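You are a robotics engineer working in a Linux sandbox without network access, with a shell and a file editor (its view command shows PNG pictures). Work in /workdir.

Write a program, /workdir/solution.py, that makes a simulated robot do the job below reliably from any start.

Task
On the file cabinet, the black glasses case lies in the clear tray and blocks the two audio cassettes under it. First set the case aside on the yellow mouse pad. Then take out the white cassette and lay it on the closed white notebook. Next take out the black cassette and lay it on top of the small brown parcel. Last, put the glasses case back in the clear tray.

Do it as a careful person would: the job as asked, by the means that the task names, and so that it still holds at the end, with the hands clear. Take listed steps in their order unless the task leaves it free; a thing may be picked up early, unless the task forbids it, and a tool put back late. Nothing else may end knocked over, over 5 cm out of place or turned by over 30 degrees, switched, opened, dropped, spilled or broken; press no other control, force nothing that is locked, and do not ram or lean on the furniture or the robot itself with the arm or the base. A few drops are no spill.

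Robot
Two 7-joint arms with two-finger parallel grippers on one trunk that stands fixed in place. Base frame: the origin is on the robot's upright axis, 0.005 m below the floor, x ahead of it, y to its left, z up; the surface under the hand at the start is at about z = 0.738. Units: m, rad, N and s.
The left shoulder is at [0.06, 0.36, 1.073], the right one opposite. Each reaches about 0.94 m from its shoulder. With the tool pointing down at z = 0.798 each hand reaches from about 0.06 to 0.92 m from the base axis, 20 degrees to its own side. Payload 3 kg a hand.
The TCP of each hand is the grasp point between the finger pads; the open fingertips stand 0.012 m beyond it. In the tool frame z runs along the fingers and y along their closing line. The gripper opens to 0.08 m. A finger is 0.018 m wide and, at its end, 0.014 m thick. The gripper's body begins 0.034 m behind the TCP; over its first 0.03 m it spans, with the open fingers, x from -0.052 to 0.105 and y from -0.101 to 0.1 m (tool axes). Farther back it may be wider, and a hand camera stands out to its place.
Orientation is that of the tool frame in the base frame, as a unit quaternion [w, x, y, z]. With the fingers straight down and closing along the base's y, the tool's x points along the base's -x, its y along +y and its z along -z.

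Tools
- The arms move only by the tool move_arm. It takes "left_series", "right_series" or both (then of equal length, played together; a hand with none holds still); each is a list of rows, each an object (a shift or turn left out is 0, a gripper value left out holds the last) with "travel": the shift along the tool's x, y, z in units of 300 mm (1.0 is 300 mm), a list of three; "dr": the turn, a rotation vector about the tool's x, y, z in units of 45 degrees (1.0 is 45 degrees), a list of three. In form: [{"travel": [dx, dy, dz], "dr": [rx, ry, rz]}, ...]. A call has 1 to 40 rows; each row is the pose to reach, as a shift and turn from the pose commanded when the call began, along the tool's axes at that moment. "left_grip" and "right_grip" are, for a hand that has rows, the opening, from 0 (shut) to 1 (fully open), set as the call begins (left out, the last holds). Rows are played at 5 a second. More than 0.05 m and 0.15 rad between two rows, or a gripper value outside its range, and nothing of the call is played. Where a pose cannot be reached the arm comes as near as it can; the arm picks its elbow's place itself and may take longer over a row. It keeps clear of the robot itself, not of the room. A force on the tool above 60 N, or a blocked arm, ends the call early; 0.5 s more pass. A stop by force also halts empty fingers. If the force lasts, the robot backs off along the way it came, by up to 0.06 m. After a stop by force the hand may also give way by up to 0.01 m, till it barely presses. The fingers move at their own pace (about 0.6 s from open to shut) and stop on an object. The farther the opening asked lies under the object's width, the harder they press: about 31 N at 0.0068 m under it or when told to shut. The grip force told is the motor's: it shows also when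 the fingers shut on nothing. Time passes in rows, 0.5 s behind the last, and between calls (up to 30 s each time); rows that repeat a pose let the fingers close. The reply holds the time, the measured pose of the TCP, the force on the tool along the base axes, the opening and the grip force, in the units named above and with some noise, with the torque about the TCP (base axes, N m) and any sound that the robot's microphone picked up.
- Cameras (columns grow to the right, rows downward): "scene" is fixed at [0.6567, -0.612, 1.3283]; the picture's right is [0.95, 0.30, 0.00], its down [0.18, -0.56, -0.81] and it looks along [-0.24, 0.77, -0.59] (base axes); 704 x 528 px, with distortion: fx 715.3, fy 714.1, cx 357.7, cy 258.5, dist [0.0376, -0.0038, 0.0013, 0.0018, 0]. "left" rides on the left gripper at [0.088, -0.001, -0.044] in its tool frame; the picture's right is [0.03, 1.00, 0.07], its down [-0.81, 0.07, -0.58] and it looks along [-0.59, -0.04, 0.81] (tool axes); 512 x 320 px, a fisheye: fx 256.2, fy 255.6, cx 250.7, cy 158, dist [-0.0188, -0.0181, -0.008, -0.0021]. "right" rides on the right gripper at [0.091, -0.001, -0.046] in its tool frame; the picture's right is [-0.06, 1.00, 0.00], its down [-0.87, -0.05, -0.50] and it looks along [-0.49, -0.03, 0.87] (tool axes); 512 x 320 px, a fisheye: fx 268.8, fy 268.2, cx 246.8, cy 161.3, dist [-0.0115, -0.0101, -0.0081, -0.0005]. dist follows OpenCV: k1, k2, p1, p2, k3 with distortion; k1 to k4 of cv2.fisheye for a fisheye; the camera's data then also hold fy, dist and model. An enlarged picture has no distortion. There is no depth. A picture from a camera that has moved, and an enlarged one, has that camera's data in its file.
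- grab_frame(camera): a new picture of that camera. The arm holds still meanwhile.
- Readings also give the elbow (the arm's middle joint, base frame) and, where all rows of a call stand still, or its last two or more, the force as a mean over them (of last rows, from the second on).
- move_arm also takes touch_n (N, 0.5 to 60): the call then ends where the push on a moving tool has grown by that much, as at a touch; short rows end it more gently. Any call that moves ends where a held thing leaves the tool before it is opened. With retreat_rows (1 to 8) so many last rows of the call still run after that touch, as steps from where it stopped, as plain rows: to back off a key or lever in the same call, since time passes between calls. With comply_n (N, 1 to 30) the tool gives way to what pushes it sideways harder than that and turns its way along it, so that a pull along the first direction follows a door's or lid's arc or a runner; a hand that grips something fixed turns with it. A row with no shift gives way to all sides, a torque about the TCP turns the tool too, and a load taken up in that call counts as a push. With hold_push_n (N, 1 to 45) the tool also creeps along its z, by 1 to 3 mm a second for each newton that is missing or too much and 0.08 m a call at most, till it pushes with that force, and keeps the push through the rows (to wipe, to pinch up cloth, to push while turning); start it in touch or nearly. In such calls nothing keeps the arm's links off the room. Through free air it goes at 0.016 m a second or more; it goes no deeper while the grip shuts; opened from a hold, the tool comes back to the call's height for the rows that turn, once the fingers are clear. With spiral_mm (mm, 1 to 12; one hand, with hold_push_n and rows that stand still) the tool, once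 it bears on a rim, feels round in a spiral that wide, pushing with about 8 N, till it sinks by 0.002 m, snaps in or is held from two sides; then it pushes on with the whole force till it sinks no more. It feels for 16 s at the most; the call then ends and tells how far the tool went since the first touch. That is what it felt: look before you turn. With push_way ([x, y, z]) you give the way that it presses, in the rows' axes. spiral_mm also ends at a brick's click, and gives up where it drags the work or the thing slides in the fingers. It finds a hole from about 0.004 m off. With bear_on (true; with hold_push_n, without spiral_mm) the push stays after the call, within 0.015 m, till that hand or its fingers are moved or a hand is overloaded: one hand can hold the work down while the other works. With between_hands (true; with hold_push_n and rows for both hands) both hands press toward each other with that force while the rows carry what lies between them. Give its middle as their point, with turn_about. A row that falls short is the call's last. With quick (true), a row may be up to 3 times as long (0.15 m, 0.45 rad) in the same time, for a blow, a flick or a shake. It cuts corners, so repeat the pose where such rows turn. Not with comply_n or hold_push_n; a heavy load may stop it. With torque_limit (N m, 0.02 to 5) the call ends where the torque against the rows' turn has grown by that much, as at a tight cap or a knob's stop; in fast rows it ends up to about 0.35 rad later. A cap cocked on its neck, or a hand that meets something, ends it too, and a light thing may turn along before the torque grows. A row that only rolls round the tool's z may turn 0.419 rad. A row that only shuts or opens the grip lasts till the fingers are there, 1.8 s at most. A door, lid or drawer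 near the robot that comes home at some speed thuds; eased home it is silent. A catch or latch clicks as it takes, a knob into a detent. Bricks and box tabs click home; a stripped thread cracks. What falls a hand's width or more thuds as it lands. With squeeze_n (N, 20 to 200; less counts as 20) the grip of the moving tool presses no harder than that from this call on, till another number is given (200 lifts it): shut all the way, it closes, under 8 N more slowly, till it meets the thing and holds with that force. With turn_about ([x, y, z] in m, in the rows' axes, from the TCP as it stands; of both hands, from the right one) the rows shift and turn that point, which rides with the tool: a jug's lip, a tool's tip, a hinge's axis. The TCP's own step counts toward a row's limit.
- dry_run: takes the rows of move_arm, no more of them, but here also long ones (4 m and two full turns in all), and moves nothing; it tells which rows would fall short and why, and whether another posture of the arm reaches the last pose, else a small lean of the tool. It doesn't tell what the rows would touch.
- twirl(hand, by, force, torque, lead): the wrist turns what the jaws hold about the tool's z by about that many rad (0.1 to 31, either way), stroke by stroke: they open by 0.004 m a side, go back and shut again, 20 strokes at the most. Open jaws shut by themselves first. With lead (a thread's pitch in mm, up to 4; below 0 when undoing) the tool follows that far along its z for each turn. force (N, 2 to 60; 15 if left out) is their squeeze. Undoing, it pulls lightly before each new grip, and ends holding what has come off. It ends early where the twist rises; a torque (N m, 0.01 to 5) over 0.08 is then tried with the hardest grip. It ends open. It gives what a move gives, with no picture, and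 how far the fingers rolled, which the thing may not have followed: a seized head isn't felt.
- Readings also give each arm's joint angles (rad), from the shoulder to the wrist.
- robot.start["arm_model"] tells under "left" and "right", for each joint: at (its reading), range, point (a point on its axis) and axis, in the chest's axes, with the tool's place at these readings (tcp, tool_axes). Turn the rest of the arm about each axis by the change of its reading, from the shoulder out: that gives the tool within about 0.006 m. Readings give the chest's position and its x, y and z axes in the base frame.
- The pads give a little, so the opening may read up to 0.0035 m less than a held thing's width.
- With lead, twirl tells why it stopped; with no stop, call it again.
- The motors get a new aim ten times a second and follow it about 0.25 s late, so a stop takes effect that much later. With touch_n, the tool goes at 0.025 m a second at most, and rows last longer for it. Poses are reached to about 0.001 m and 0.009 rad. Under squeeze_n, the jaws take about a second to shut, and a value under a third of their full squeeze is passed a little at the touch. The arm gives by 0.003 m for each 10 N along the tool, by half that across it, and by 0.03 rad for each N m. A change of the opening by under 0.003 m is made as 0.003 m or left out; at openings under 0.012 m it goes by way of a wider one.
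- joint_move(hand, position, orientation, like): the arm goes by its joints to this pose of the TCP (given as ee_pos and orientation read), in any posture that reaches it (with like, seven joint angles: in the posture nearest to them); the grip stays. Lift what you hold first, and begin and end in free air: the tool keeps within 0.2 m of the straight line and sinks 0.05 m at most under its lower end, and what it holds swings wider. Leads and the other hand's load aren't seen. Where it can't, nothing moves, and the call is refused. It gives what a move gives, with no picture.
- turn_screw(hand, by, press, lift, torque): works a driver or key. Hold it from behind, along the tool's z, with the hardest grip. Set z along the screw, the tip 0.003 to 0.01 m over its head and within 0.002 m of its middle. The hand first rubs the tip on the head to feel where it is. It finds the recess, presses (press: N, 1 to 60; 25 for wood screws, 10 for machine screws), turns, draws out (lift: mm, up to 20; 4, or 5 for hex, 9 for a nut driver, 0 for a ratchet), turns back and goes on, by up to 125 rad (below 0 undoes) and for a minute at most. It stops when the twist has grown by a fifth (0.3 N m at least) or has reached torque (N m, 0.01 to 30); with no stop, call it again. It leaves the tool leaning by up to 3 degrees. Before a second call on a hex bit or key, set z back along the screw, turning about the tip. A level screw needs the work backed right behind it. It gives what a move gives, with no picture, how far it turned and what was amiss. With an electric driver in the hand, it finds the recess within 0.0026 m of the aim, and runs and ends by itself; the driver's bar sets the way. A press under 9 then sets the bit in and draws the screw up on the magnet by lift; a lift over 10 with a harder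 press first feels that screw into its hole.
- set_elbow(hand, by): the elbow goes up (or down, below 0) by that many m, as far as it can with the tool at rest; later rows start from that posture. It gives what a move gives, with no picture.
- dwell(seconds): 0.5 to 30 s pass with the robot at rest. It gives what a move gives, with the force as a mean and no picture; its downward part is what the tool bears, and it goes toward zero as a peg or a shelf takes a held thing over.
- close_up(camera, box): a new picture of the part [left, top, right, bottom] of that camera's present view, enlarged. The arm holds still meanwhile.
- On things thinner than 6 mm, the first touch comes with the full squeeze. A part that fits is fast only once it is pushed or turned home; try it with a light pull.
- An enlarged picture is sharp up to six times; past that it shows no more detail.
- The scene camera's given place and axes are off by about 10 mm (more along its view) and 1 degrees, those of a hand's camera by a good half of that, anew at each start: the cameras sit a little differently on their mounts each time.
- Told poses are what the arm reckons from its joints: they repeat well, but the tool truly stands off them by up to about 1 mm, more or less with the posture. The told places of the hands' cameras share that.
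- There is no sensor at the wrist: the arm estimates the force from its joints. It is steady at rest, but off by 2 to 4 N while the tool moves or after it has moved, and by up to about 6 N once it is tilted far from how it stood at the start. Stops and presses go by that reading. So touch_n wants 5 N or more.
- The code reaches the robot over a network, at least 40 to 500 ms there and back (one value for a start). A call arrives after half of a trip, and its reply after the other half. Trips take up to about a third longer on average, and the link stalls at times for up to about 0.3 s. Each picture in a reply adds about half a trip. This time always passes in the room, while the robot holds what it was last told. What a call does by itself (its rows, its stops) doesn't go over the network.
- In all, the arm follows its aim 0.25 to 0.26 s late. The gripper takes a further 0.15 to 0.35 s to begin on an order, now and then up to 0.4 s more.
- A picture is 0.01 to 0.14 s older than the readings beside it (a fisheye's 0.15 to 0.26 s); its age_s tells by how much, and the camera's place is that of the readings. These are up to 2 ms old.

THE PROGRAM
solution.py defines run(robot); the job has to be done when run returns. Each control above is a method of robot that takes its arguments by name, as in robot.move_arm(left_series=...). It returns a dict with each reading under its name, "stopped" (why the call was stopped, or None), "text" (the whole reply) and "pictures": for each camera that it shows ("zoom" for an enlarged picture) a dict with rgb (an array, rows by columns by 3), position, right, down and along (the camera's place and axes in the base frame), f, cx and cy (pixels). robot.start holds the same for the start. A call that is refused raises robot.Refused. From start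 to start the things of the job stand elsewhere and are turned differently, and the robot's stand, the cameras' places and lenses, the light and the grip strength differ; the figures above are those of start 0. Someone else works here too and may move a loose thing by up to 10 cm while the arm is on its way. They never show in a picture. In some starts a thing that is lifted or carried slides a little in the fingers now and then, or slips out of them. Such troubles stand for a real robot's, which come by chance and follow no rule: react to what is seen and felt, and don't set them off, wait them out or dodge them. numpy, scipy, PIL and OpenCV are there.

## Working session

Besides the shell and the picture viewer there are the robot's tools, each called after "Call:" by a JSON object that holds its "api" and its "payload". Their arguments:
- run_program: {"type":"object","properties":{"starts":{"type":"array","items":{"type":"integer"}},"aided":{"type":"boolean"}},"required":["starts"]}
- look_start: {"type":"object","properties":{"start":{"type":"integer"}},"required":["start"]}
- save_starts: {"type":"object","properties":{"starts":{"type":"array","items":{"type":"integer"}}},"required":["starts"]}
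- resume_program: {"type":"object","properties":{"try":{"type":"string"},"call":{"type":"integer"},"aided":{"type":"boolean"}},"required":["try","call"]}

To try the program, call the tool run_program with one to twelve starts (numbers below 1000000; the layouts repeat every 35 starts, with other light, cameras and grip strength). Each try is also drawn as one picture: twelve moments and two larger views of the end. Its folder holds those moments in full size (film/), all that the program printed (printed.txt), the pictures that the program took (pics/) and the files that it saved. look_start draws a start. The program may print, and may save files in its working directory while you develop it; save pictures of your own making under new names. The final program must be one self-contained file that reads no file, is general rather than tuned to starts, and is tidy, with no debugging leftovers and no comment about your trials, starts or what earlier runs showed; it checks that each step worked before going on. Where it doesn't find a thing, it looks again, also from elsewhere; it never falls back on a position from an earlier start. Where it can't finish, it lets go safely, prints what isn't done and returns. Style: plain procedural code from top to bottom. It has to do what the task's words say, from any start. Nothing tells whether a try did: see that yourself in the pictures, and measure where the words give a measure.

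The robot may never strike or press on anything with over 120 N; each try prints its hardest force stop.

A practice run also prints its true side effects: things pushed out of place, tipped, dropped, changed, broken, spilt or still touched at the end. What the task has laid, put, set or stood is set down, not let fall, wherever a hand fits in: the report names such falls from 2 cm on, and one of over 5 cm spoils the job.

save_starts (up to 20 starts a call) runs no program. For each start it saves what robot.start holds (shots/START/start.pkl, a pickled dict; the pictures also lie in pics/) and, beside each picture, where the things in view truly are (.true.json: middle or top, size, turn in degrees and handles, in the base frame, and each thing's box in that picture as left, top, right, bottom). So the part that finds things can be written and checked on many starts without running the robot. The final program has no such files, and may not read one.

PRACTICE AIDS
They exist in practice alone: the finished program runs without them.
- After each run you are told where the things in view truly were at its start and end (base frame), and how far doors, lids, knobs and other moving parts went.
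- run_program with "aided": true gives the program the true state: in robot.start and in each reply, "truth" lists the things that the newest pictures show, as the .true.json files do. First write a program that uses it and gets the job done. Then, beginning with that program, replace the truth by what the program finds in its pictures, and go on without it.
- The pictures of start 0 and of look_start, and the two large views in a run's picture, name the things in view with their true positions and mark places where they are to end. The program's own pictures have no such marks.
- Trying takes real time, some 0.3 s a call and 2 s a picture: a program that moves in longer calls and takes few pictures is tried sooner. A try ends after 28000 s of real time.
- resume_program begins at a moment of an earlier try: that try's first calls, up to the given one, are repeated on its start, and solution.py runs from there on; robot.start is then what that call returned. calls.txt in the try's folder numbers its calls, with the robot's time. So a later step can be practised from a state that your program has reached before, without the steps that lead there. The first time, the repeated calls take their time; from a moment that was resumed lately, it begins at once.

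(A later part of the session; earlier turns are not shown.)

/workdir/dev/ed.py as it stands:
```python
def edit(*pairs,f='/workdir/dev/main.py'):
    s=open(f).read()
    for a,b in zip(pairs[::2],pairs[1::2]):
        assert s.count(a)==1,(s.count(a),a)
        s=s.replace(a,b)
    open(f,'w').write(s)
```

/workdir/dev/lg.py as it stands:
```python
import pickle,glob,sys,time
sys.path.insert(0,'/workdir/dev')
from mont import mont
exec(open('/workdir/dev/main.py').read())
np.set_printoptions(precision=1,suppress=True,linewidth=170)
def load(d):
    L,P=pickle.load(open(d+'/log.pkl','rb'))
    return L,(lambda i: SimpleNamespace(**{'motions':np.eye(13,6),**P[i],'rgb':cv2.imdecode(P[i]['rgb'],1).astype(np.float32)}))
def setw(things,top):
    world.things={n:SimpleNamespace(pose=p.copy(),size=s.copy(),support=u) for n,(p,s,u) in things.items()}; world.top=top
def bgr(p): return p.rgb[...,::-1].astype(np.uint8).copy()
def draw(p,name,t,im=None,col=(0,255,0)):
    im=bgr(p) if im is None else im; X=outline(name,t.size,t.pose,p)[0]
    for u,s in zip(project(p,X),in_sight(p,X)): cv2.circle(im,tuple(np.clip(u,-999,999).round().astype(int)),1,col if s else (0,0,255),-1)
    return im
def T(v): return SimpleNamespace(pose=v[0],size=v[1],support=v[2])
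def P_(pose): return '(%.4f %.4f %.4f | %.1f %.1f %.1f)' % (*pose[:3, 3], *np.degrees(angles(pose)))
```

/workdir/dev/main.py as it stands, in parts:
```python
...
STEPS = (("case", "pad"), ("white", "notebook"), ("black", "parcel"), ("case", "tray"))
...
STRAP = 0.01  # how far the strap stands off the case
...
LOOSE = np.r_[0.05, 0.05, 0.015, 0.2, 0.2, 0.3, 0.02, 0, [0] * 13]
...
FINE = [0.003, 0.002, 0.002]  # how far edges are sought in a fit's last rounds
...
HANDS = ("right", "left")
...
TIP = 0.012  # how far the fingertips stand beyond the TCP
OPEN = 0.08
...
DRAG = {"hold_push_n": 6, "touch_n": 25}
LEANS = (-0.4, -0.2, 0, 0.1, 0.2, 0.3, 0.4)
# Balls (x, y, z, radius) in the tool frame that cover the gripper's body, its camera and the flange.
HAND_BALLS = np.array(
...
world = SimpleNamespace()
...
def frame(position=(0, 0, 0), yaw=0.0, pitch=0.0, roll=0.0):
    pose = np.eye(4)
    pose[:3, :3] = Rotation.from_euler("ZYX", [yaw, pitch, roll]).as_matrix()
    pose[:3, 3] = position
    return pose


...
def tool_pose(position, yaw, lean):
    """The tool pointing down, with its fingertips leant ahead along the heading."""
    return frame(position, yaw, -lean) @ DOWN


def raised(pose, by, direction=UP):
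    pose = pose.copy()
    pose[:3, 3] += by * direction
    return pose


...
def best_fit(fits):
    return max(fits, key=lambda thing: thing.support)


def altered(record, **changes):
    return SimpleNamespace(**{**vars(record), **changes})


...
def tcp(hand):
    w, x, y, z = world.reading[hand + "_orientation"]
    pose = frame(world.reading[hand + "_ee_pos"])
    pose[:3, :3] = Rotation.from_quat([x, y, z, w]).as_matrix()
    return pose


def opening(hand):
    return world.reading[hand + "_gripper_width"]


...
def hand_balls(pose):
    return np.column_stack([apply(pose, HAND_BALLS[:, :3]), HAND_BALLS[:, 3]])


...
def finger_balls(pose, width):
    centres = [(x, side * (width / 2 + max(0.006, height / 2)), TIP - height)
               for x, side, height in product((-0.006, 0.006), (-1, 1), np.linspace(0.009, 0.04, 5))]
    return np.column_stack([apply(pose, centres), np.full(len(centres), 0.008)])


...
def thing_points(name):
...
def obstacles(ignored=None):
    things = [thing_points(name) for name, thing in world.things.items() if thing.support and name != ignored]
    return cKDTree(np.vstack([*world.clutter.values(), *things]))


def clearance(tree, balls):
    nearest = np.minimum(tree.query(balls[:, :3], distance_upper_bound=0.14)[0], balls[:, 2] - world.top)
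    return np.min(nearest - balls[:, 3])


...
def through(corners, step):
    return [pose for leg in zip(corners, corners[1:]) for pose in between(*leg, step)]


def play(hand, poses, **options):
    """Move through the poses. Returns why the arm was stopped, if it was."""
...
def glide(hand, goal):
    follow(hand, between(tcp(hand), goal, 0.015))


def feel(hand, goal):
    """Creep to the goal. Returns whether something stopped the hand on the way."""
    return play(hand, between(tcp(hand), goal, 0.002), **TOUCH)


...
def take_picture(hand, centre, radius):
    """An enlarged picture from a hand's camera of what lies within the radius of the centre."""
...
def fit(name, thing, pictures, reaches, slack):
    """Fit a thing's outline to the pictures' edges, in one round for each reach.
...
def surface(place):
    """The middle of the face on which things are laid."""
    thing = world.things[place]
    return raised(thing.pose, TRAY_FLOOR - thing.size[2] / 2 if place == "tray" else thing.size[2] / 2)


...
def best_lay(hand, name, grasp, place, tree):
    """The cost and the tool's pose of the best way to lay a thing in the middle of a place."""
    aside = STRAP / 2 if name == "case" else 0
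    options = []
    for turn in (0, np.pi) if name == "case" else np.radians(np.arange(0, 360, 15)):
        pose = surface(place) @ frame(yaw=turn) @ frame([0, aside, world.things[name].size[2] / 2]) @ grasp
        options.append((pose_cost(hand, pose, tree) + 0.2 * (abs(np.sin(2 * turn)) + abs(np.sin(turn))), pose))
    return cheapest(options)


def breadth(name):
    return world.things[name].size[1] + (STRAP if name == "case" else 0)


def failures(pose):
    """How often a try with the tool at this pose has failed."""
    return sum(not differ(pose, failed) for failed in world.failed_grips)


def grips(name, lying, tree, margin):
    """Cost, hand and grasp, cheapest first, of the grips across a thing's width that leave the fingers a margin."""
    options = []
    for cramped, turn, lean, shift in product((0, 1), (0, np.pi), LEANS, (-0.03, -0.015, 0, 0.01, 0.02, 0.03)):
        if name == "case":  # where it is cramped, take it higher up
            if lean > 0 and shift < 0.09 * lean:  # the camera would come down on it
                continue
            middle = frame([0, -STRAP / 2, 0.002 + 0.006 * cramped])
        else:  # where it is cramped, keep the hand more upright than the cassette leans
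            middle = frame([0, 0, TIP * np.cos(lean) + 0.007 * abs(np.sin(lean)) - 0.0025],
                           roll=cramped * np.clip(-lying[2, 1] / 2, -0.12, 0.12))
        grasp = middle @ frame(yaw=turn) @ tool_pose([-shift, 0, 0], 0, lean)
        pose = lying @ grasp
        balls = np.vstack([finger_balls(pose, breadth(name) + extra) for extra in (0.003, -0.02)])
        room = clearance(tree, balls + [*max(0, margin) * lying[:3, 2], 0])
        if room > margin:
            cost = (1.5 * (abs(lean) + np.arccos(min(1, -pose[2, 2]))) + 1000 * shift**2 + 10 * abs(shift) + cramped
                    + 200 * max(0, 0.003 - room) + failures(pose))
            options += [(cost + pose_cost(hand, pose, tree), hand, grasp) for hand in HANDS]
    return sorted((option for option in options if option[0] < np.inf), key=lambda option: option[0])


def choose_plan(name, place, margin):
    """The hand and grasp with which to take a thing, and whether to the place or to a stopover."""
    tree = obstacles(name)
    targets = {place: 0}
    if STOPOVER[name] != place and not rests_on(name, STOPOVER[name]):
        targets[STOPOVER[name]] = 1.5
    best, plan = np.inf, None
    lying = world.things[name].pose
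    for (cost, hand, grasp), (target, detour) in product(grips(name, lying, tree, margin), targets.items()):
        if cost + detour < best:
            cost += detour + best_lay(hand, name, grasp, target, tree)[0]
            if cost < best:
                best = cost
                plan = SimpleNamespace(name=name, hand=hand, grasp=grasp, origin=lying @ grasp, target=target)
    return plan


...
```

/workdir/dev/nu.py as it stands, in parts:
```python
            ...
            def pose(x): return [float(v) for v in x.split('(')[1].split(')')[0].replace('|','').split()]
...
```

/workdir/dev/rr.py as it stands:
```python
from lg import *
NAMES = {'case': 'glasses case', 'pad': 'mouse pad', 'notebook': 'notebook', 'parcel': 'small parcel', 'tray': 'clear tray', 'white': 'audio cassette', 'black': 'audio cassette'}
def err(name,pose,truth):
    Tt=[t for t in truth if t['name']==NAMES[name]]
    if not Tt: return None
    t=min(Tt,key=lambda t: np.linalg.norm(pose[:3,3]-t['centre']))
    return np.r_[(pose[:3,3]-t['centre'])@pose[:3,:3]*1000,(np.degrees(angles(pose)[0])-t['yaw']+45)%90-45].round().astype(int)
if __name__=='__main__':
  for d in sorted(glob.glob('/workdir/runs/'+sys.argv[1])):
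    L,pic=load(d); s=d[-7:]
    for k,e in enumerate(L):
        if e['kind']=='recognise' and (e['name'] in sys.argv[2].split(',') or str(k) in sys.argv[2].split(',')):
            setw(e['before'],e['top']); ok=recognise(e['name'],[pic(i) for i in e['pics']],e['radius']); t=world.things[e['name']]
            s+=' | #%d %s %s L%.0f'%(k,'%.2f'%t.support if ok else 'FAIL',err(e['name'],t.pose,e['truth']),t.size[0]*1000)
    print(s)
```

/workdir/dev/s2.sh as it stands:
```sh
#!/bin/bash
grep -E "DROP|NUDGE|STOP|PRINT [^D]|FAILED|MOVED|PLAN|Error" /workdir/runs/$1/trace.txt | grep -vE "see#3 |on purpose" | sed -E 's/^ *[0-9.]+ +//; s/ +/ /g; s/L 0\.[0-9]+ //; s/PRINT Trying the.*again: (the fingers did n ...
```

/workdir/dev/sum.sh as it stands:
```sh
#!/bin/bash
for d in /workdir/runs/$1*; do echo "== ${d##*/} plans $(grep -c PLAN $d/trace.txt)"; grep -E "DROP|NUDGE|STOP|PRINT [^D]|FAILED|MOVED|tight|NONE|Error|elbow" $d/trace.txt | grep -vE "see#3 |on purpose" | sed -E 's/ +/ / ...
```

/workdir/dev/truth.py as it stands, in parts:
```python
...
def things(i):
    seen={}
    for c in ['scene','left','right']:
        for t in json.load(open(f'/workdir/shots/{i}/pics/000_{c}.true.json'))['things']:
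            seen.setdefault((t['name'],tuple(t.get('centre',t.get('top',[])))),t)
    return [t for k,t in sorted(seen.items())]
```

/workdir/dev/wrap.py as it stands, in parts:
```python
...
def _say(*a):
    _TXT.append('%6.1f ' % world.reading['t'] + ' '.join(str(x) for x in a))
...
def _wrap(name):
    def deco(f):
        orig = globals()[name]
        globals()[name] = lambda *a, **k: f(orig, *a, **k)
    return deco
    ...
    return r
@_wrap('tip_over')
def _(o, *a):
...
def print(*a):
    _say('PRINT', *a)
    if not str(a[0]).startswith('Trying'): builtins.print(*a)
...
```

View /workdir/tmp/a.png

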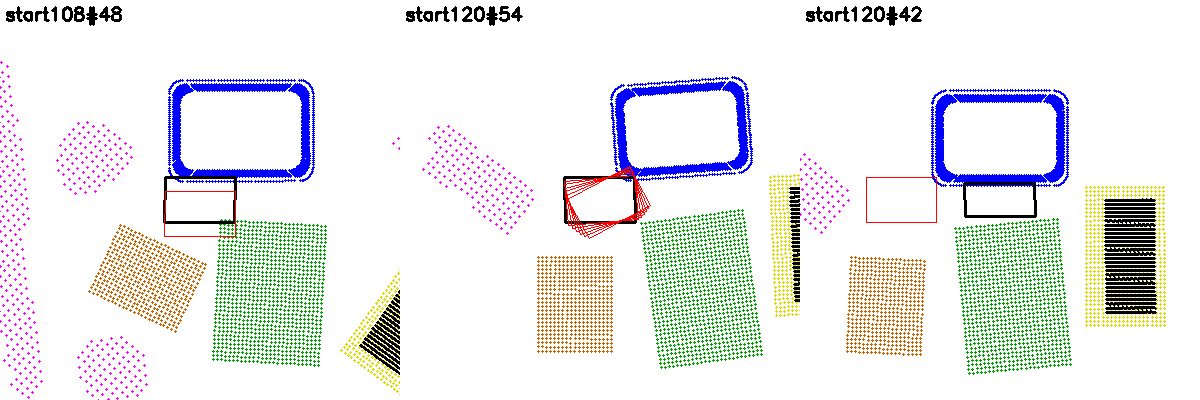

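```bash
cd /workdir/dev && python3 - <<'EOF'
from ed import edit
edit('''def pose_cost(hand, pose, tree):''','''def parcel_room(pose):
    """How far the hand's body stays from the parcel, on whose top it could wedge."""
    parcel = world.things["parcel"]
    balls = hand_balls(np.linalg.inv(parcel.pose) @ pose)
    return np.min(np.linalg.norm(np.maximum(np.abs(balls[:, :3]) - parcel.size / 2, 0), axis=1) - balls[:, 3])


def pose_cost(hand, pose, tree):''',
'''    if room < -0.012:
''','''    if room < -0.012 or parcel_room(pose) < -0.002:
''',
'''    parcel = cKDTree(thing_points("parcel"))
''','',
'''        if clearance(parcel, np.vstack([hand_balls(pose) for pose in through(poses, 0.01)])) < 0.002:
            continue  # the gripper's body would wedge on the parcel's top
''','''        if min(map(parcel_room, through(poses, 0.01))) < 0.003:
            continue
''',
'''def set_grip(hand, width):
    play(hand, [tcp(hand)] * 2, **{hand + "_grip": float(min(width / OPEN, 1))})
''','''def set_grip(hand, width, **options):
    play(hand, [tcp(hand)] * 2, **{hand + "_grip": float(min(width / OPEN, 1))}, **options)


def squeeze(hand, name):
    """Shut the fingers on a thing, gently on the case, whose thin strap would sink into a pad. Returns the opening."""
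    set_grip(hand, 0, squeeze_n=20 if name == "case" else 200)
    return opening(hand)
''',
'''    set_grip(hand, 0)
    if abs(opening(hand) - thing.size[2]) > 0.004:
''','''    if abs(squeeze(hand, name) - thing.size[2]) > 0.004:
''',
'''        set_grip(hand, 0)
        if thing.size[1] - 0.008 < opening(hand) < breadth(name) + 0.004:
''','''        if thing.size[1] - 0.008 < squeeze(hand, name) < breadth(name) + 0.004:
''',
'''    set_grip(world.held.hand, 0)
    return opening(world.held.hand) > 0.006
''','''    return squeeze(world.held.hand, world.held.name) > 0.006
''',
'''def release():''','''def work_loose(hand, name):
    """Lift the open hand a little; as long as the thing comes up with it, set it down again and rock the hand."""
    thing, rest, tree = world.things[name], tcp(hand), obstacles(name)
    for _ in range(4):
        glide(hand, raised(rest, 0.025))
        pictures = [take_picture(side, thing.pose[:3, 3], 0.1) for side in HANDS]
        guesses = [altered(thing, pose=raised(thing.pose, rise)) for rise in (0, 0.025)]
        seen = best_fit(fit(name, guess, pictures, [0.008, 0.004] + FINE, LOOSE)[0] for guess in guesses)
        if seen.support < 0.65 or (seen.pose - thing.pose)[2, 3] < 0.012:
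            return
        rocked = [rest @ frame(pitch=pitch) for pitch in 0.45 * np.sin(np.linspace(0, 2 * np.pi, 39))]
        feel(hand, rest)
        play(hand, through([rest] + [pose for pose in rocked if pose_cost(hand, pose, tree) < 2], 0.01), touch_n=15)


def release():''',
'''        set_grip(hand, width + 0.01)
    glide(hand, raised(tcp(hand), 0.08))
''','''        set_grip(hand, width + 0.01)
    clear = raised(tcp(hand), 0.08)
    if name == "case":
        work_loose(hand, name)
    glide(hand, clear)
''')
EOF
cat > mg.py <<'EOF'
from rr import *
import re
done=set()
for d in sorted(sum((glob.glob('/workdir/runs/'+a) for a in sys.argv[2:]),[]),reverse=True):
    st=int(d.split('start')[1])
    if st%2!=int(sys.argv[1]) or st in done: continue
    L,pic=load(d); E={}
    for e in L:
        if e['kind']=='plan': E.setdefault((e['name'],e['place']),e)
    if ('case','pad') not in E: continue
    done.add(st); out=[]
    for key in STEPS:
        if key not in E: out.append('-'); continue
        e=E[key]; m=0
        for dx in (0.08,0.06,0.04,0.03,0.02,0.01):
            setw(e['things'],e['top']); world.clutter={h:c+[dx,0,0] for h,c in e['clutter'].items()}; world.reading=e['reading']; world.failed_grips=[]
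            for t in world.things.values(): t.pose[0,3]+=dx
            if choose_plan(*key,-0.001): m=int(dx*100); break
        out.append(str(m))
    print('%d(%d) %.2f %s'%(st%35,st,E[STEPS[0]]['things']['tray'][0][0,3],''.join(out)),flush=True)
EOF
(python3 mg.py 0 '03[234]*' '039*' > ../tmp/o1 2>&1 & python3 mg.py 1 '03[234]*' '039*' > ../tmp/o2 2>&1; wait); cat ../tmp/o1 ../tmp/o2 | sort -n | tr '\n' ';'
```

```text
0(105) 0.70 8888;1(106) 0.75 88--;2(107) 0.80 6---;3(108) 0.83 46--;3(73) 0.83 4664;4(109) 0.75 888-;6(111) 0.86 0211;7(112) 0.75 8888;7(77) 0.75 8888;8(113) 0.77 8888;8(78) 0.77 8888;9(114) 0.76 888-;10(115) 0.81 8888;11(116) 0.76 888-;12(117) 0.79 6886;13(118) 0.79 8888;14(119) 0.76 6---;15(120) 0.75 8888;15(85) 0.75 8888;16(121) 0.87 2332;16(86) 0.87 2332;17(87) 0.65 8888;18(88) 0.72 8888;19(89) 0.70 8888;
```

```bash
cd /workdir/dev && python3 - <<'EOF'
s=open('main.py').read()
a=s.index('def grips('); b=s.index('def choose_plan(')
s=s[:a]+'''def grasps(name, lying):
    """Cost and grasp of the ways to take a thing across its width.

    Where it is cramped or far away, the hand may tilt to one side, or take the case higher up.
    """
    tilt = 0.15 if name == "case" else np.clip(abs(lying[2, 1]) / 2, 0.06, 0.12)
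    eases = [(0, 0), (tilt, 0), (-tilt, 0)] + [(0, 0.006)] * (name == "case")
    for (roll, higher), turn, lean, shift in product(eases, (0, np.pi), LEANS, GRIP_SHIFTS):
        if name == "case":
            if lean > 0 and shift < 0.09 * lean:  # the camera would come down on it
                continue
            middle = (0, -STRAP / 2, 0 if roll else 0.002 + higher)
        else:
            middle = (0, 0, TIP * np.cos(lean) + 0.007 * abs(np.sin(lean)) - 0.0025)
        yield (1.5 * (abs(lean) + bool(roll or higher)) + 1000 * shift**2 + 10 * abs(shift),
               frame(middle, roll=roll) @ frame(yaw=turn) @ tool_pose([-shift, 0, 0], 0, lean))


def grips(name, lying, tree, margin):
    """Cost, hand and grasp, cheapest first, of the grips that leave the fingers a margin."""
    options = []
    for cost, grasp in grasps(name, lying):
        pose = lying @ grasp
        balls = np.vstack([finger_balls(pose, breadth(name) + extra) for extra in (0.003, -0.02)])
        room = clearance(tree, balls + [*max(0, margin) * lying[:3, 2], 0])
        if room > margin:
            cost += 1.5 * np.arccos(min(1, -pose[2, 2])) + 200 * max(0, 0.003 - room) + failures(pose)
            options += [(cost + pose_cost(hand, pose, tree), hand, grasp) for hand in HANDS]
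    return sorted((option for option in options if option[0] < np.inf), key=lambda option: option[0])


'''+s[b:]
open('main.py','w').write(s)
from ed import edit
edit('''LEANS = (-0.4, -0.2, 0, 0.1, 0.2, 0.3, 0.4)
''','''LEANS = (-0.4, -0.2, 0, 0.1, 0.2, 0.3, 0.4, 0.5)
GRIP_SHIFTS = (-0.03, -0.015, 0, 0.01, 0.02, 0.03, 0.04)  # from a thing's middle, against the tool's heading
''',
'''    aside = STRAP / 2 if name == "case" else 0
    options = []
    for turn in (0, np.pi) if name == "case" else np.radians(np.arange(0, 360, 15)):
        pose = surface(place) @ frame(yaw=turn) @ frame([0, aside, world.things[name].size[2] / 2]) @ grasp
        options.append((pose_cost(hand, pose, tree) + 0.2 * (abs(np.sin(2 * turn)) + abs(np.sin(turn))), pose))
''','''    if name == "case":
        aside, turns, rolls = STRAP / 2, (0, np.pi), (0, -0.15, 0.15)
    else:
        aside, turns, rolls = 0, np.radians(np.arange(0, 360, 15)), (0,)
    options = []
    for turn, roll in product(turns, rolls):
        pose = surface(place) @ frame(yaw=turn) @ frame([0, aside, world.things[name].size[2] / 2], roll=roll) @ grasp
        untidy = 0.2 * (abs(np.sin(2 * turn)) + abs(np.sin(turn))) + 6 * abs(roll)
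        options.append((pose_cost(hand, pose, tree) + untidy, pose))
''')
EOF
awk 'length>120{print FILENAME": "FNR}' main.py; (python3 mg.py 1 '039*111' '039*121' '039*107' > ../tmp/o1 2>&1 & python3 mg.py 0 '033*86' '039*108' '023*76' > ../tmp/o2 2>&1; wait); cat ../tmp/o1 ../tmp/o2 | sort -n | tr '\n' ';'; cat pl.py | head -20
```

```text
2(107) 0.80 8---;3(108) 0.83 88--;6(111) 0.86 4434;6(76) 0.86 4324;16(121) 0.87 4644;16(86) 0.87 4644;from rr import *
for d in sorted(glob.glob('/workdir/runs/'+sys.argv[1])):
    L,pic=load(d); s=d[-7:]
    for k,e in enumerate(L):
        if e['kind']=='plan':
            setw(e['things'],e['top']); world.clutter=e['clutter']; world.reading=e['reading']; world.failed_grips=[]; world.first_seen={p:world.things[p].pose for p in PLACES}; world.held=None; n=e['name']
            p=choose_plan(n,e['place'],-0.001)
            s+=' | #%d %s %s'%(k,n,'%.1f'%(1000*clearance(obstacles(n),finger_balls(p.origin,breadth(n)+0.003))) if p else 'NONE')
    print(s)
```

```bash
cd /workdir/dev && cp main.py main_v10.py; python3 - <<'EOF'
from ed import edit
edit('''@_wrap('tip_over')''','''@_wrap('work_loose')
def _(o, hand, name):
    n = _R.n; o(hand, name); b = best_fit(_R.fits[-2:]); _say('  loose' if _R.n - n < 4 else 'STOP clung', _R.n - n, '%.2f %.4f' % (b.support, (b.pose - world.things[name].pose)[2, 3]))
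@_wrap('tip_over')''',f='wrap.py')
EOF
cat main.py wrap.py > ../solution.py
```

```text
(no output)
```

Call:
{"api": "run_program", "payload": {"starts": [146,181,156,191,142,143], "aided": true}}

```text
start 146: the program ran to its end; ended at 557 s after 319 calls; force stops 0; side effects: none; picture: runs/042_start146/film.png
truly, at the start (base frame, m): glasses case middle [0.861, -0.055, 0.787], turned -133.0 degrees; mouse pad middle [0.524, -0.075, 0.739], turned 72.0 degrees; audio cassette middle [0.861, -0.055, 0.762], turned -133.0 degrees; notebook middle [0.661, 0.136, 0.744], turned 138.0 degrees; audio cassette middle [0.861, -0.055, 0.751], turned -133.0 degrees; small parcel middle [0.893, 0.202, 0.768], turned -143.0 degrees; clear tray middle [0.861, -0.056, 0.761], turned -43.0 degrees; succulent middle [0.674, -0.244, 0.79], turned 137.0 degrees
truly, at the end (base frame, m): glasses case middle [0.866, -0.061, 0.765], turned -135.0 degrees; mouse pad middle [0.524, -0.075, 0.739], turned 72.0 degrees; audio cassette middle [0.659, 0.137, 0.756], turned -132.0 degrees; notebook middle [0.661, 0.136, 0.744], turned 138.0 degrees; audio cassette middle [0.895, 0.202, 0.803], turned 172.0 degrees; small parcel middle [0.894, 0.202, 0.768], turned -143.0 degrees; clear tray middle [0.862, -0.055, 0.761], turned -43.0 degrees; fabric bundle middle [0.363, 0.698, 1.161], turned -45.0 degrees; fabric bundle middle [0.362, 0.7, 1.141], turned -42.0 degrees; fabric bundle middle [0.362, 0.7, 1.121], turned -43.0 degrees
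Done: the cassettes lie on the notebook and the parcel, and the glasses case is back in the tray.

start 181: the program ran to its end; ended at 291 s after 205 calls; force stops 0; side effects: glasses case was dropped, not set down; glasses case was let fall 10 cm into its place; picture: runs/042_start181/film.png
truly, at the start (base frame, m): glasses case middle [0.861, -0.055, 0.787], turned -133.0 degrees; mouse pad middle [0.524, -0.075, 0.739], turned 72.0 degrees; audio cassette middle [0.861, -0.055, 0.762], turned -133.0 degrees; notebook middle [0.661, 0.136, 0.744], turned 138.0 degrees; audio cassette middle [0.861, -0.055, 0.751], turned -133.0 degrees; small parcel middle [0.893, 0.202, 0.768], turned -143.0 degrees; clear tray middle [0.861, -0.056, 0.761], turned -43.0 degrees; junior shampoo bottle flip lid middle [0.674, -0.257, 0.938], turned to -0.0 degrees (shut 0.0, open 150.0); junior shampoo bottle middle [0.674, -0.257, 0.835], turned -18.0 degrees; writing pad middle [0.836, -0.1, 0.74], turned -43.0 degrees
truly, at the end (base frame, m): glasses case middle [0.805, 0.022, 0.783], turned -142.0 degrees; mouse pad middle [0.524, -0.075, 0.739], turned 72.0 degrees; audio cassette middle [0.835, -0.036, 0.762], turned -141.0 degrees; notebook middle [0.661, 0.136, 0.744], turned 138.0 degrees; audio cassette middle [0.83, -0.028, 0.751], turned -141.0 degrees; small parcel middle [0.893, 0.202, 0.768], turned -143.0 degrees; clear tray middle [0.821, -0.011, 0.761], turned -51.0 degrees; fabric bundle middle [0.363, 0.698, 1.161], turned -45.0 degrees; fabric bundle middle [0.362, 0.7, 1.141], turned -42.0 degrees; fabric bundle middle [0.362, 0.7, 1.121], turned -43.0 degrees; junior shampoo bottle flip lid middle [0.674, -0.257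, 0.938], turned to -0.0 degrees (shut 0.0, open 150.0)
truly, parts that move: junior shampoo bottle flip lid turns from 0 (shut) to 150 (open) degrees: -0 at the start, -0 to -0 on the way, -0 at the end
Beginning the step again: the glasses case could not be brought to the mouse pad
Stopped: the glasses case could not be brought to the mouse pad.
Not done: glasses case to the mouse pad; white cassette to the notebook; black cassette to the parcel; glasses case to the tray

start 156: the program ran to its end; ended at 637 s after 396 calls; force stops 0; side effects: none; picture: runs/042_start156/film.png
truly, at the start (base frame, m): glasses case middle [0.868, -0.103, 0.786], turned -138.0 degrees; mouse pad middle [0.57, -0.109, 0.737], turned 6.0 degrees; audio cassette middle [0.869, -0.103, 0.76], turned -138.0 degrees; notebook middle [0.707, 0.048, 0.742], turned -135.0 degrees; audio cassette middle [0.869, -0.103, 0.749], turned -138.0 degrees; small parcel middle [0.818, 0.206, 0.766], turned -17.0 degrees; clear tray middle [0.869, -0.102, 0.76], turned -48.0 degrees; supplement bottle middle [0.69, -0.308, 0.789], turned 65.0 degrees
truly, at the end (base frame, m): glasses case middle [0.869, -0.104, 0.764], turned -139.0 degrees; mouse pad middle [0.57, -0.109, 0.737], turned 6.0 degrees; audio cassette middle [0.706, 0.045, 0.753], turned 134.0 degrees; notebook middle [0.708, 0.049, 0.742], turned -135.0 degrees; audio cassette middle [0.815, 0.205, 0.801], turned 163.0 degrees; small parcel middle [0.818, 0.206, 0.766], turned -17.0 degrees; clear tray middle [0.865, -0.1, 0.76], turned -50.0 degrees; fabric bundle middle [0.424, 0.682, 1.139], turned -47.0 degrees; fabric bundle middle [0.424, 0.682, 1.119], turned -48.0 degrees
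Done: the cassettes lie on the notebook and the parcel, and the glasses case is back in the tray.

start 191: the program ran to its end; ended at 528 s after 382 calls; force stops 0; side effects: none; picture: runs/042_start191/film.png
truly, at the start (base frame, m): glasses case middle [0.868, -0.103, 0.786], turned -138.0 degrees; mouse pad middle [0.57, -0.109, 0.737], turned 6.0 degrees; audio cassette middle [0.869, -0.103, 0.76], turned -138.0 degrees; notebook middle [0.707, 0.048, 0.742], turned -135.0 degrees; audio cassette middle [0.869, -0.103, 0.749], turned -138.0 degrees; small parcel middle [0.818, 0.206, 0.766], turned -17.0 degrees; clear tray middle [0.869, -0.102, 0.76], turned -48.0 degrees; supplement bottle middle [0.69, -0.308, 0.789], turned 65.0 degrees; writing pad middle [0.84, -0.146, 0.738], turned -48.0 degrees
truly, at the end (base frame, m): glasses case middle [0.849, -0.075, 0.764], turned -130.0 degrees; mouse pad middle [0.57, -0.109, 0.737], turned 6.0 degrees; audio cassette middle [0.702, 0.048, 0.753], turned 135.0 degrees; notebook middle [0.707, 0.048, 0.742], turned -135.0 degrees; audio cassette middle [0.818, 0.206, 0.801], turned 163.0 degrees; small parcel middle [0.818, 0.206, 0.766], turned -17.0 degrees; clear tray middle [0.845, -0.07, 0.76], turned -40.0 degrees; fabric bundle middle [0.424, 0.68, 1.159], turned -50.0 degrees; fabric bundle middle [0.424, 0.682, 1.139], turned -47.0 degrees; fabric bundle middle [0.424, 0.682, 1.119], turned -48.0 degrees
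Done: the cassettes lie on the notebook and the parcel, and the glasses case is back in the tray.

start 142: the program ran to its end; ended at 464 s after 343 calls; force stops 0; side effects: none; picture: runs/042_start142/film.png
truly, at the start (base frame, m): glasses case middle [0.804, -0.096, 0.778], turned -137.0 degrees; mouse pad middle [0.557, -0.095, 0.732], turned -47.0 degrees; audio cassette middle [0.804, -0.096, 0.754], turned -137.0 degrees; notebook middle [0.644, 0.063, 0.736], turned -155.0 degrees; audio cassette middle [0.804, -0.096, 0.743], turned -137.0 degrees; small parcel middle [0.756, 0.176, 0.76], turned -59.0 degrees; clear tray middle [0.802, -0.098, 0.753], turned -47.0 degrees
truly, at the end (base frame, m): glasses case middle [0.808, -0.104, 0.756], turned -138.0 degrees; mouse pad middle [0.557, -0.095, 0.732], turned -47.0 degrees; audio cassette middle [0.64, 0.062, 0.748], turned -65.0 degrees; notebook middle [0.644, 0.063, 0.736], turned -155.0 degrees; audio cassette middle [0.757, 0.175, 0.796], turned -59.0 degrees; small parcel middle [0.756, 0.176, 0.76], turned -59.0 degrees; clear tray middle [0.804, -0.099, 0.753], turned -47.0 degrees; fabric bundle middle [0.404, 0.737, 1.113], turned -47.0 degrees
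Done: the cassettes lie on the notebook and the parcel, and the glasses case is back in the tray.

start 143: the program ran to its end; ended at 514 s after 316 calls; force stops 0; side effects: none; picture: runs/042_start143/film.png
truly, at the start (base frame, m): glasses case middle [0.826, -0.072, 0.782], turned -137.0 degrees; mouse pad middle [0.479, -0.029, 0.733], turned -88.0 degrees; audio cassette middle [0.826, -0.071, 0.756], turned -137.0 degrees; notebook middle [0.668, 0.078, 0.737], turned -145.0 degrees; audio cassette middle [0.826, -0.071, 0.745], turned -137.0 degrees; small parcel middle [0.812, 0.17, 0.761], turned -166.0 degrees; clear tray middle [0.827, -0.07, 0.756], turned -47.0 degrees; succulent middle [0.61, -0.257, 0.784], turned -167.0 degrees; writing pad middle [0.799, -0.115, 0.733], turned -47.0 degrees; supplement bottle middle [0.764, 0.304, 0.778], turned -63.0 degrees
truly, at the end (base frame, m): glasses case middle [0.831, -0.074, 0.76], turned -136.0 degrees; mouse pad middle [0.479, -0.029, 0.733], turned -88.0 degrees; audio cassette middle [0.666, 0.076, 0.749], turned -144.0 degrees; notebook middle [0.668, 0.078, 0.737], turned -145.0 degrees; audio cassette middle [0.813, 0.169, 0.797], turned 164.0 degrees; small parcel middle [0.812, 0.17, 0.761], turned -166.0 degrees; clear tray middle [0.823, -0.066, 0.756], turned -46.0 degrees; fabric bundle middle [0.356, 0.693, 1.154], turned -49.0 degrees; fabric bundle middle [0.355, 0.695, 1.134], turned -45.0 degrees; fabric bundle middle [0.355, 0.695, 1.114], turned -47.0 degrees
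Done: the cassettes lie on the notebook and the parcel, and the glasses case is back in the tray.
```

```bash
cd /workdir/dev && ./sum.sh 042 8; for d in ../runs/042*; do echo ${d##*_}; grep -E "PLAN.* case|grip 0.* of 0.0(5|6[0-3])|loose" $d/trace.txt | sed -E 's/^ *[0-9.]+ +//; s/ +/ /g; s/call [0-9]+ ?//; s/PLAN#[0-9]+ case//; s/cost.*//; s/0\.0/.0/g; s/force//' | tr '\n' ' '; echo; done
```

```text
== 042_start142 plans 7
 57.4 elbow [-0.279, 0.089, 0.51] None
 133.7 see#16 case 0.76 (0.8077 -0.0897 0.7737 | -136.1 -3.4 -0.3) MOVED 0.016 ERR [-7 -2 -4] yaw 1 tilt 0
 143.4 PLAN#22 NONE case call 102
 143.4 NUDGE 2 (-0.0013 0.0350 0.0000 | -0.0 0.0 0.0) drag 0.0s
 165.8 see#23 case 0.90 (0.8064 -0.0956 0.7785 | -139.7 0.2 5.2) MOVED 0.036 ERR [0 1 0] yaw 0 tilt 15
 331.3 STOP call 235  18 (right hand): the held thing left the tool; the comm []
 335.5  black cassette again:  18 (right hand): the held thing left the tool; the commanded pose is now the measured one
 340.5 see#56 black 0.99 (0.6389 0.0619 0.7597 | -64.1 -0.3 0.1) MOVED 0.031 ERR [0 0 1] yaw -0 tilt 0
== 042_start143 plans 5
== 042_start146 plans 5
 71.5 elbow [-0.202, 0.101, 0.525] None
== 042_start156 plans 7
 37.9 tight 0.006
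 62.7 tight 0.001
 119.1 see#12 notebook FAILED (0.7025 0.0460 0.7442 | -44.9 0.0 0.0) ERR [-2 -5 2] yaw 0 tilt 0
 119.1 tight -0.014
 133.8 tight -0.014
 140.9 see#19 notebook FAILED (0.7025 0.0460 0.7442 | -44.9 0.0 0.0) ERR [-2 -5 2] yaw 0 tilt 0
 140.9 tight 0.003
 149.2 tight 0.003
== 042_start181 plans 6
 147.6 STOP call 99  8 (right hand): the held thing left the tool; the comma []
 150.5  glasses case again:  8 (right hand): the held thing left the tool; the commanded pose is now the measured one
 173.4 see#17 case 0.90 (0.8060 0.0198 0.7825 | 37.8 1.5 33.4) MOVED 0.094 ERR [0 0 0] yaw -0 tilt 149
 178.9 see#21 tray 0.85 (0.8212 -0.0130 0.7610 | 38.7 0.0 0.0) MOVED 0.057 ERR [-1 0 0] yaw -0 tilt 0
 194.9  glasses case again: the fingers did not get round the glasses case
 204.5 PLAN#29 NONE case call 143
 204.5 NUDGE 2 (0.0017 -0.0350 0.0000 | 0.0 0.0 0.0) drag 0.0s
 229.1 PLAN#32 NONE case call 159
== 042_start191 plans 7
 142.0 STOP call 98  15 (right hand): the held thing left the tool; the comm []
 145.4  glasses case again:  15 (right hand): the held thing left the tool; the commanded pose is now the measured one
 170.2 see#17 case FAILED (0.8675 -0.1026 0.7781 | -136.9 0.9 -6.5) ERR [-135 127 28] yaw 5 tilt 15
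 177.9 see#18 case FAILED (0.8675 -0.1026 0.7781 | -136.9 0.9 -6.5) ERR [-135 127 28] yaw 5 tilt 15
 192.2 see#19 case 0.95 (0.6800 -0.0989 0.7621 | -141.9 5.7 6.9) MOVED 0.188 ERR [ 0 -2 -1] yaw 0 tilt 15
 198.4 see#23 tray 0.84 (0.8473 -0.0740 0.7599 | 46.4 0.0 0.0) MOVED 0.033 ERR [1 2 0] yaw -1 tilt 0
 259.5 PLAN#37 NONE white call 187
 286.3 NUDGE drawn (-0.0031 -0.0310 0.0015 | -179.9 -0.0 -0.1)
start142
 pad right (.0100 -.0050 .0020 | 18.0 -5.7 .0)  PLAN#22 NONE case   pad right (.0000 -.0050 .0020 | 18.0 .0 .0)  grip .0647 of .0566  18.7  loose 3 0.94 .0012  tray right (.0100 -.0050 .0020 | 18.0 .0 .0)  grip .0651 of .0564  16.7  loose 3 0.96 .0011 
start143
 pad right (.0100 -.0050 .0020 | 18.0 -5.7 .0)  grip .0720 of .0626  15.8  loose 3 0.90 .0006  tray right (.0100 -.0050 .0020 | 18.0 -5.7 .0)  grip .0720 of .0622  16.2  loose 3 0.95 .0010 
start146
 pad right (.0300 -.0050 .0020 | 18.0 -17.2 .0)  grip .0667 of .0597  15.7  loose 3 0.93 .0008  tray right (.0300 -.0050 .0020 | 18.0 -17.2 .0)  grip .0664 of .0592  16.7  loose 3 0.90 .0010 
start156
 pad right (.0200 -.0050 .0020 | 18.0 -11.5 .0)   pad right (.0300 -.0050 .0020 | 18.0 -17.2 .0)   pad right (.0300 -.0050 .0020 | 18.0 -11.5 .0)  grip .0611 of .0609  17.1  loose 3 0.68 -.0049  tray right (.0200 -.0050 .0020 | 18.0 -11.5 .0)  grip .0702 of .0602  14.9  loose 3 0.80 .0031 
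start181
 pad right (.0300 -.0050 .0020 | 18.0 -17.2 .0)  grip .0673 of .0601  18.8  loose 3 0.18 -.0015  pad right (-.0300 -.0050 .0000 | 2.6 -17.0 -9.0)  PLAN#29 NONE case  PLAN#32 NONE case  PLAN#40 NONE case  PLAN#43 NONE case  
start191
 pad right (.0300 -.0050 .0020 | 18.0 -11.5 .0)  grip .0706 of .0622  17.1  loose 3 0.29 .0292  pad right (.0000 -.0050 .0020 | 18.0 .0 .0)  grip .0722 of .0618  16.2  loose 3 0.93 .0007  tray right (.0200 -.0050 .0020 | 18.0 -11.5 .0)  grip .0718 of .0618  16.7  loose 3 0.93 .0005 
```

```bash
cd /workdir; ls; ls dev; ls runs | tail -12; wc -l dev/main.py
```

```text
__pycache__
dev
pics
runs
shots
solution.py
start0
tmp
avg.py
bb.py
bb2.py
bb3.py
cal.py
cal0.py
cal2.py
cal3.py
cal4.py
cal5.py
cal6.py
cal7.py
cg.py
cl.py
collect.py
dp.py
dp6.py
drop.py
ed.py
et.py
ev.py
ev1.py
ev2.py
ev3.py
ev4.py
ev5.py
ev6.py
fd.py
fk.py
fw.py
geo.py
ja.py
lg.py
main.py
main_v1.py
main_v10.py
main_v2.py
main_v3.py
main_v4.py
main_v5.py
main_v6.py
main_v7.py
main_v8.py
main_v9.py
mg.py
mont.py
motion.py
nu.py
pl.py
probe2_head.py
probe_head.py
rm.py
rr.py
s2.sh
shape.py
shape2.py
sum.sh
t1.py
truth.py
tt.py
tv.py
v1.py
vision.py
vision0.py
vl.py
vs.py
wa.py
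wo.py
wrap.py
x1.py
x2.py
x3.py
x4.py
x5.py
x6.py
039_start112
039_start113
039_start120
039_start121
040_start107
041_start107
042_start142
042_start143
042_start146
042_start156
042_start181
042_start191
1277 dev/main.py
```

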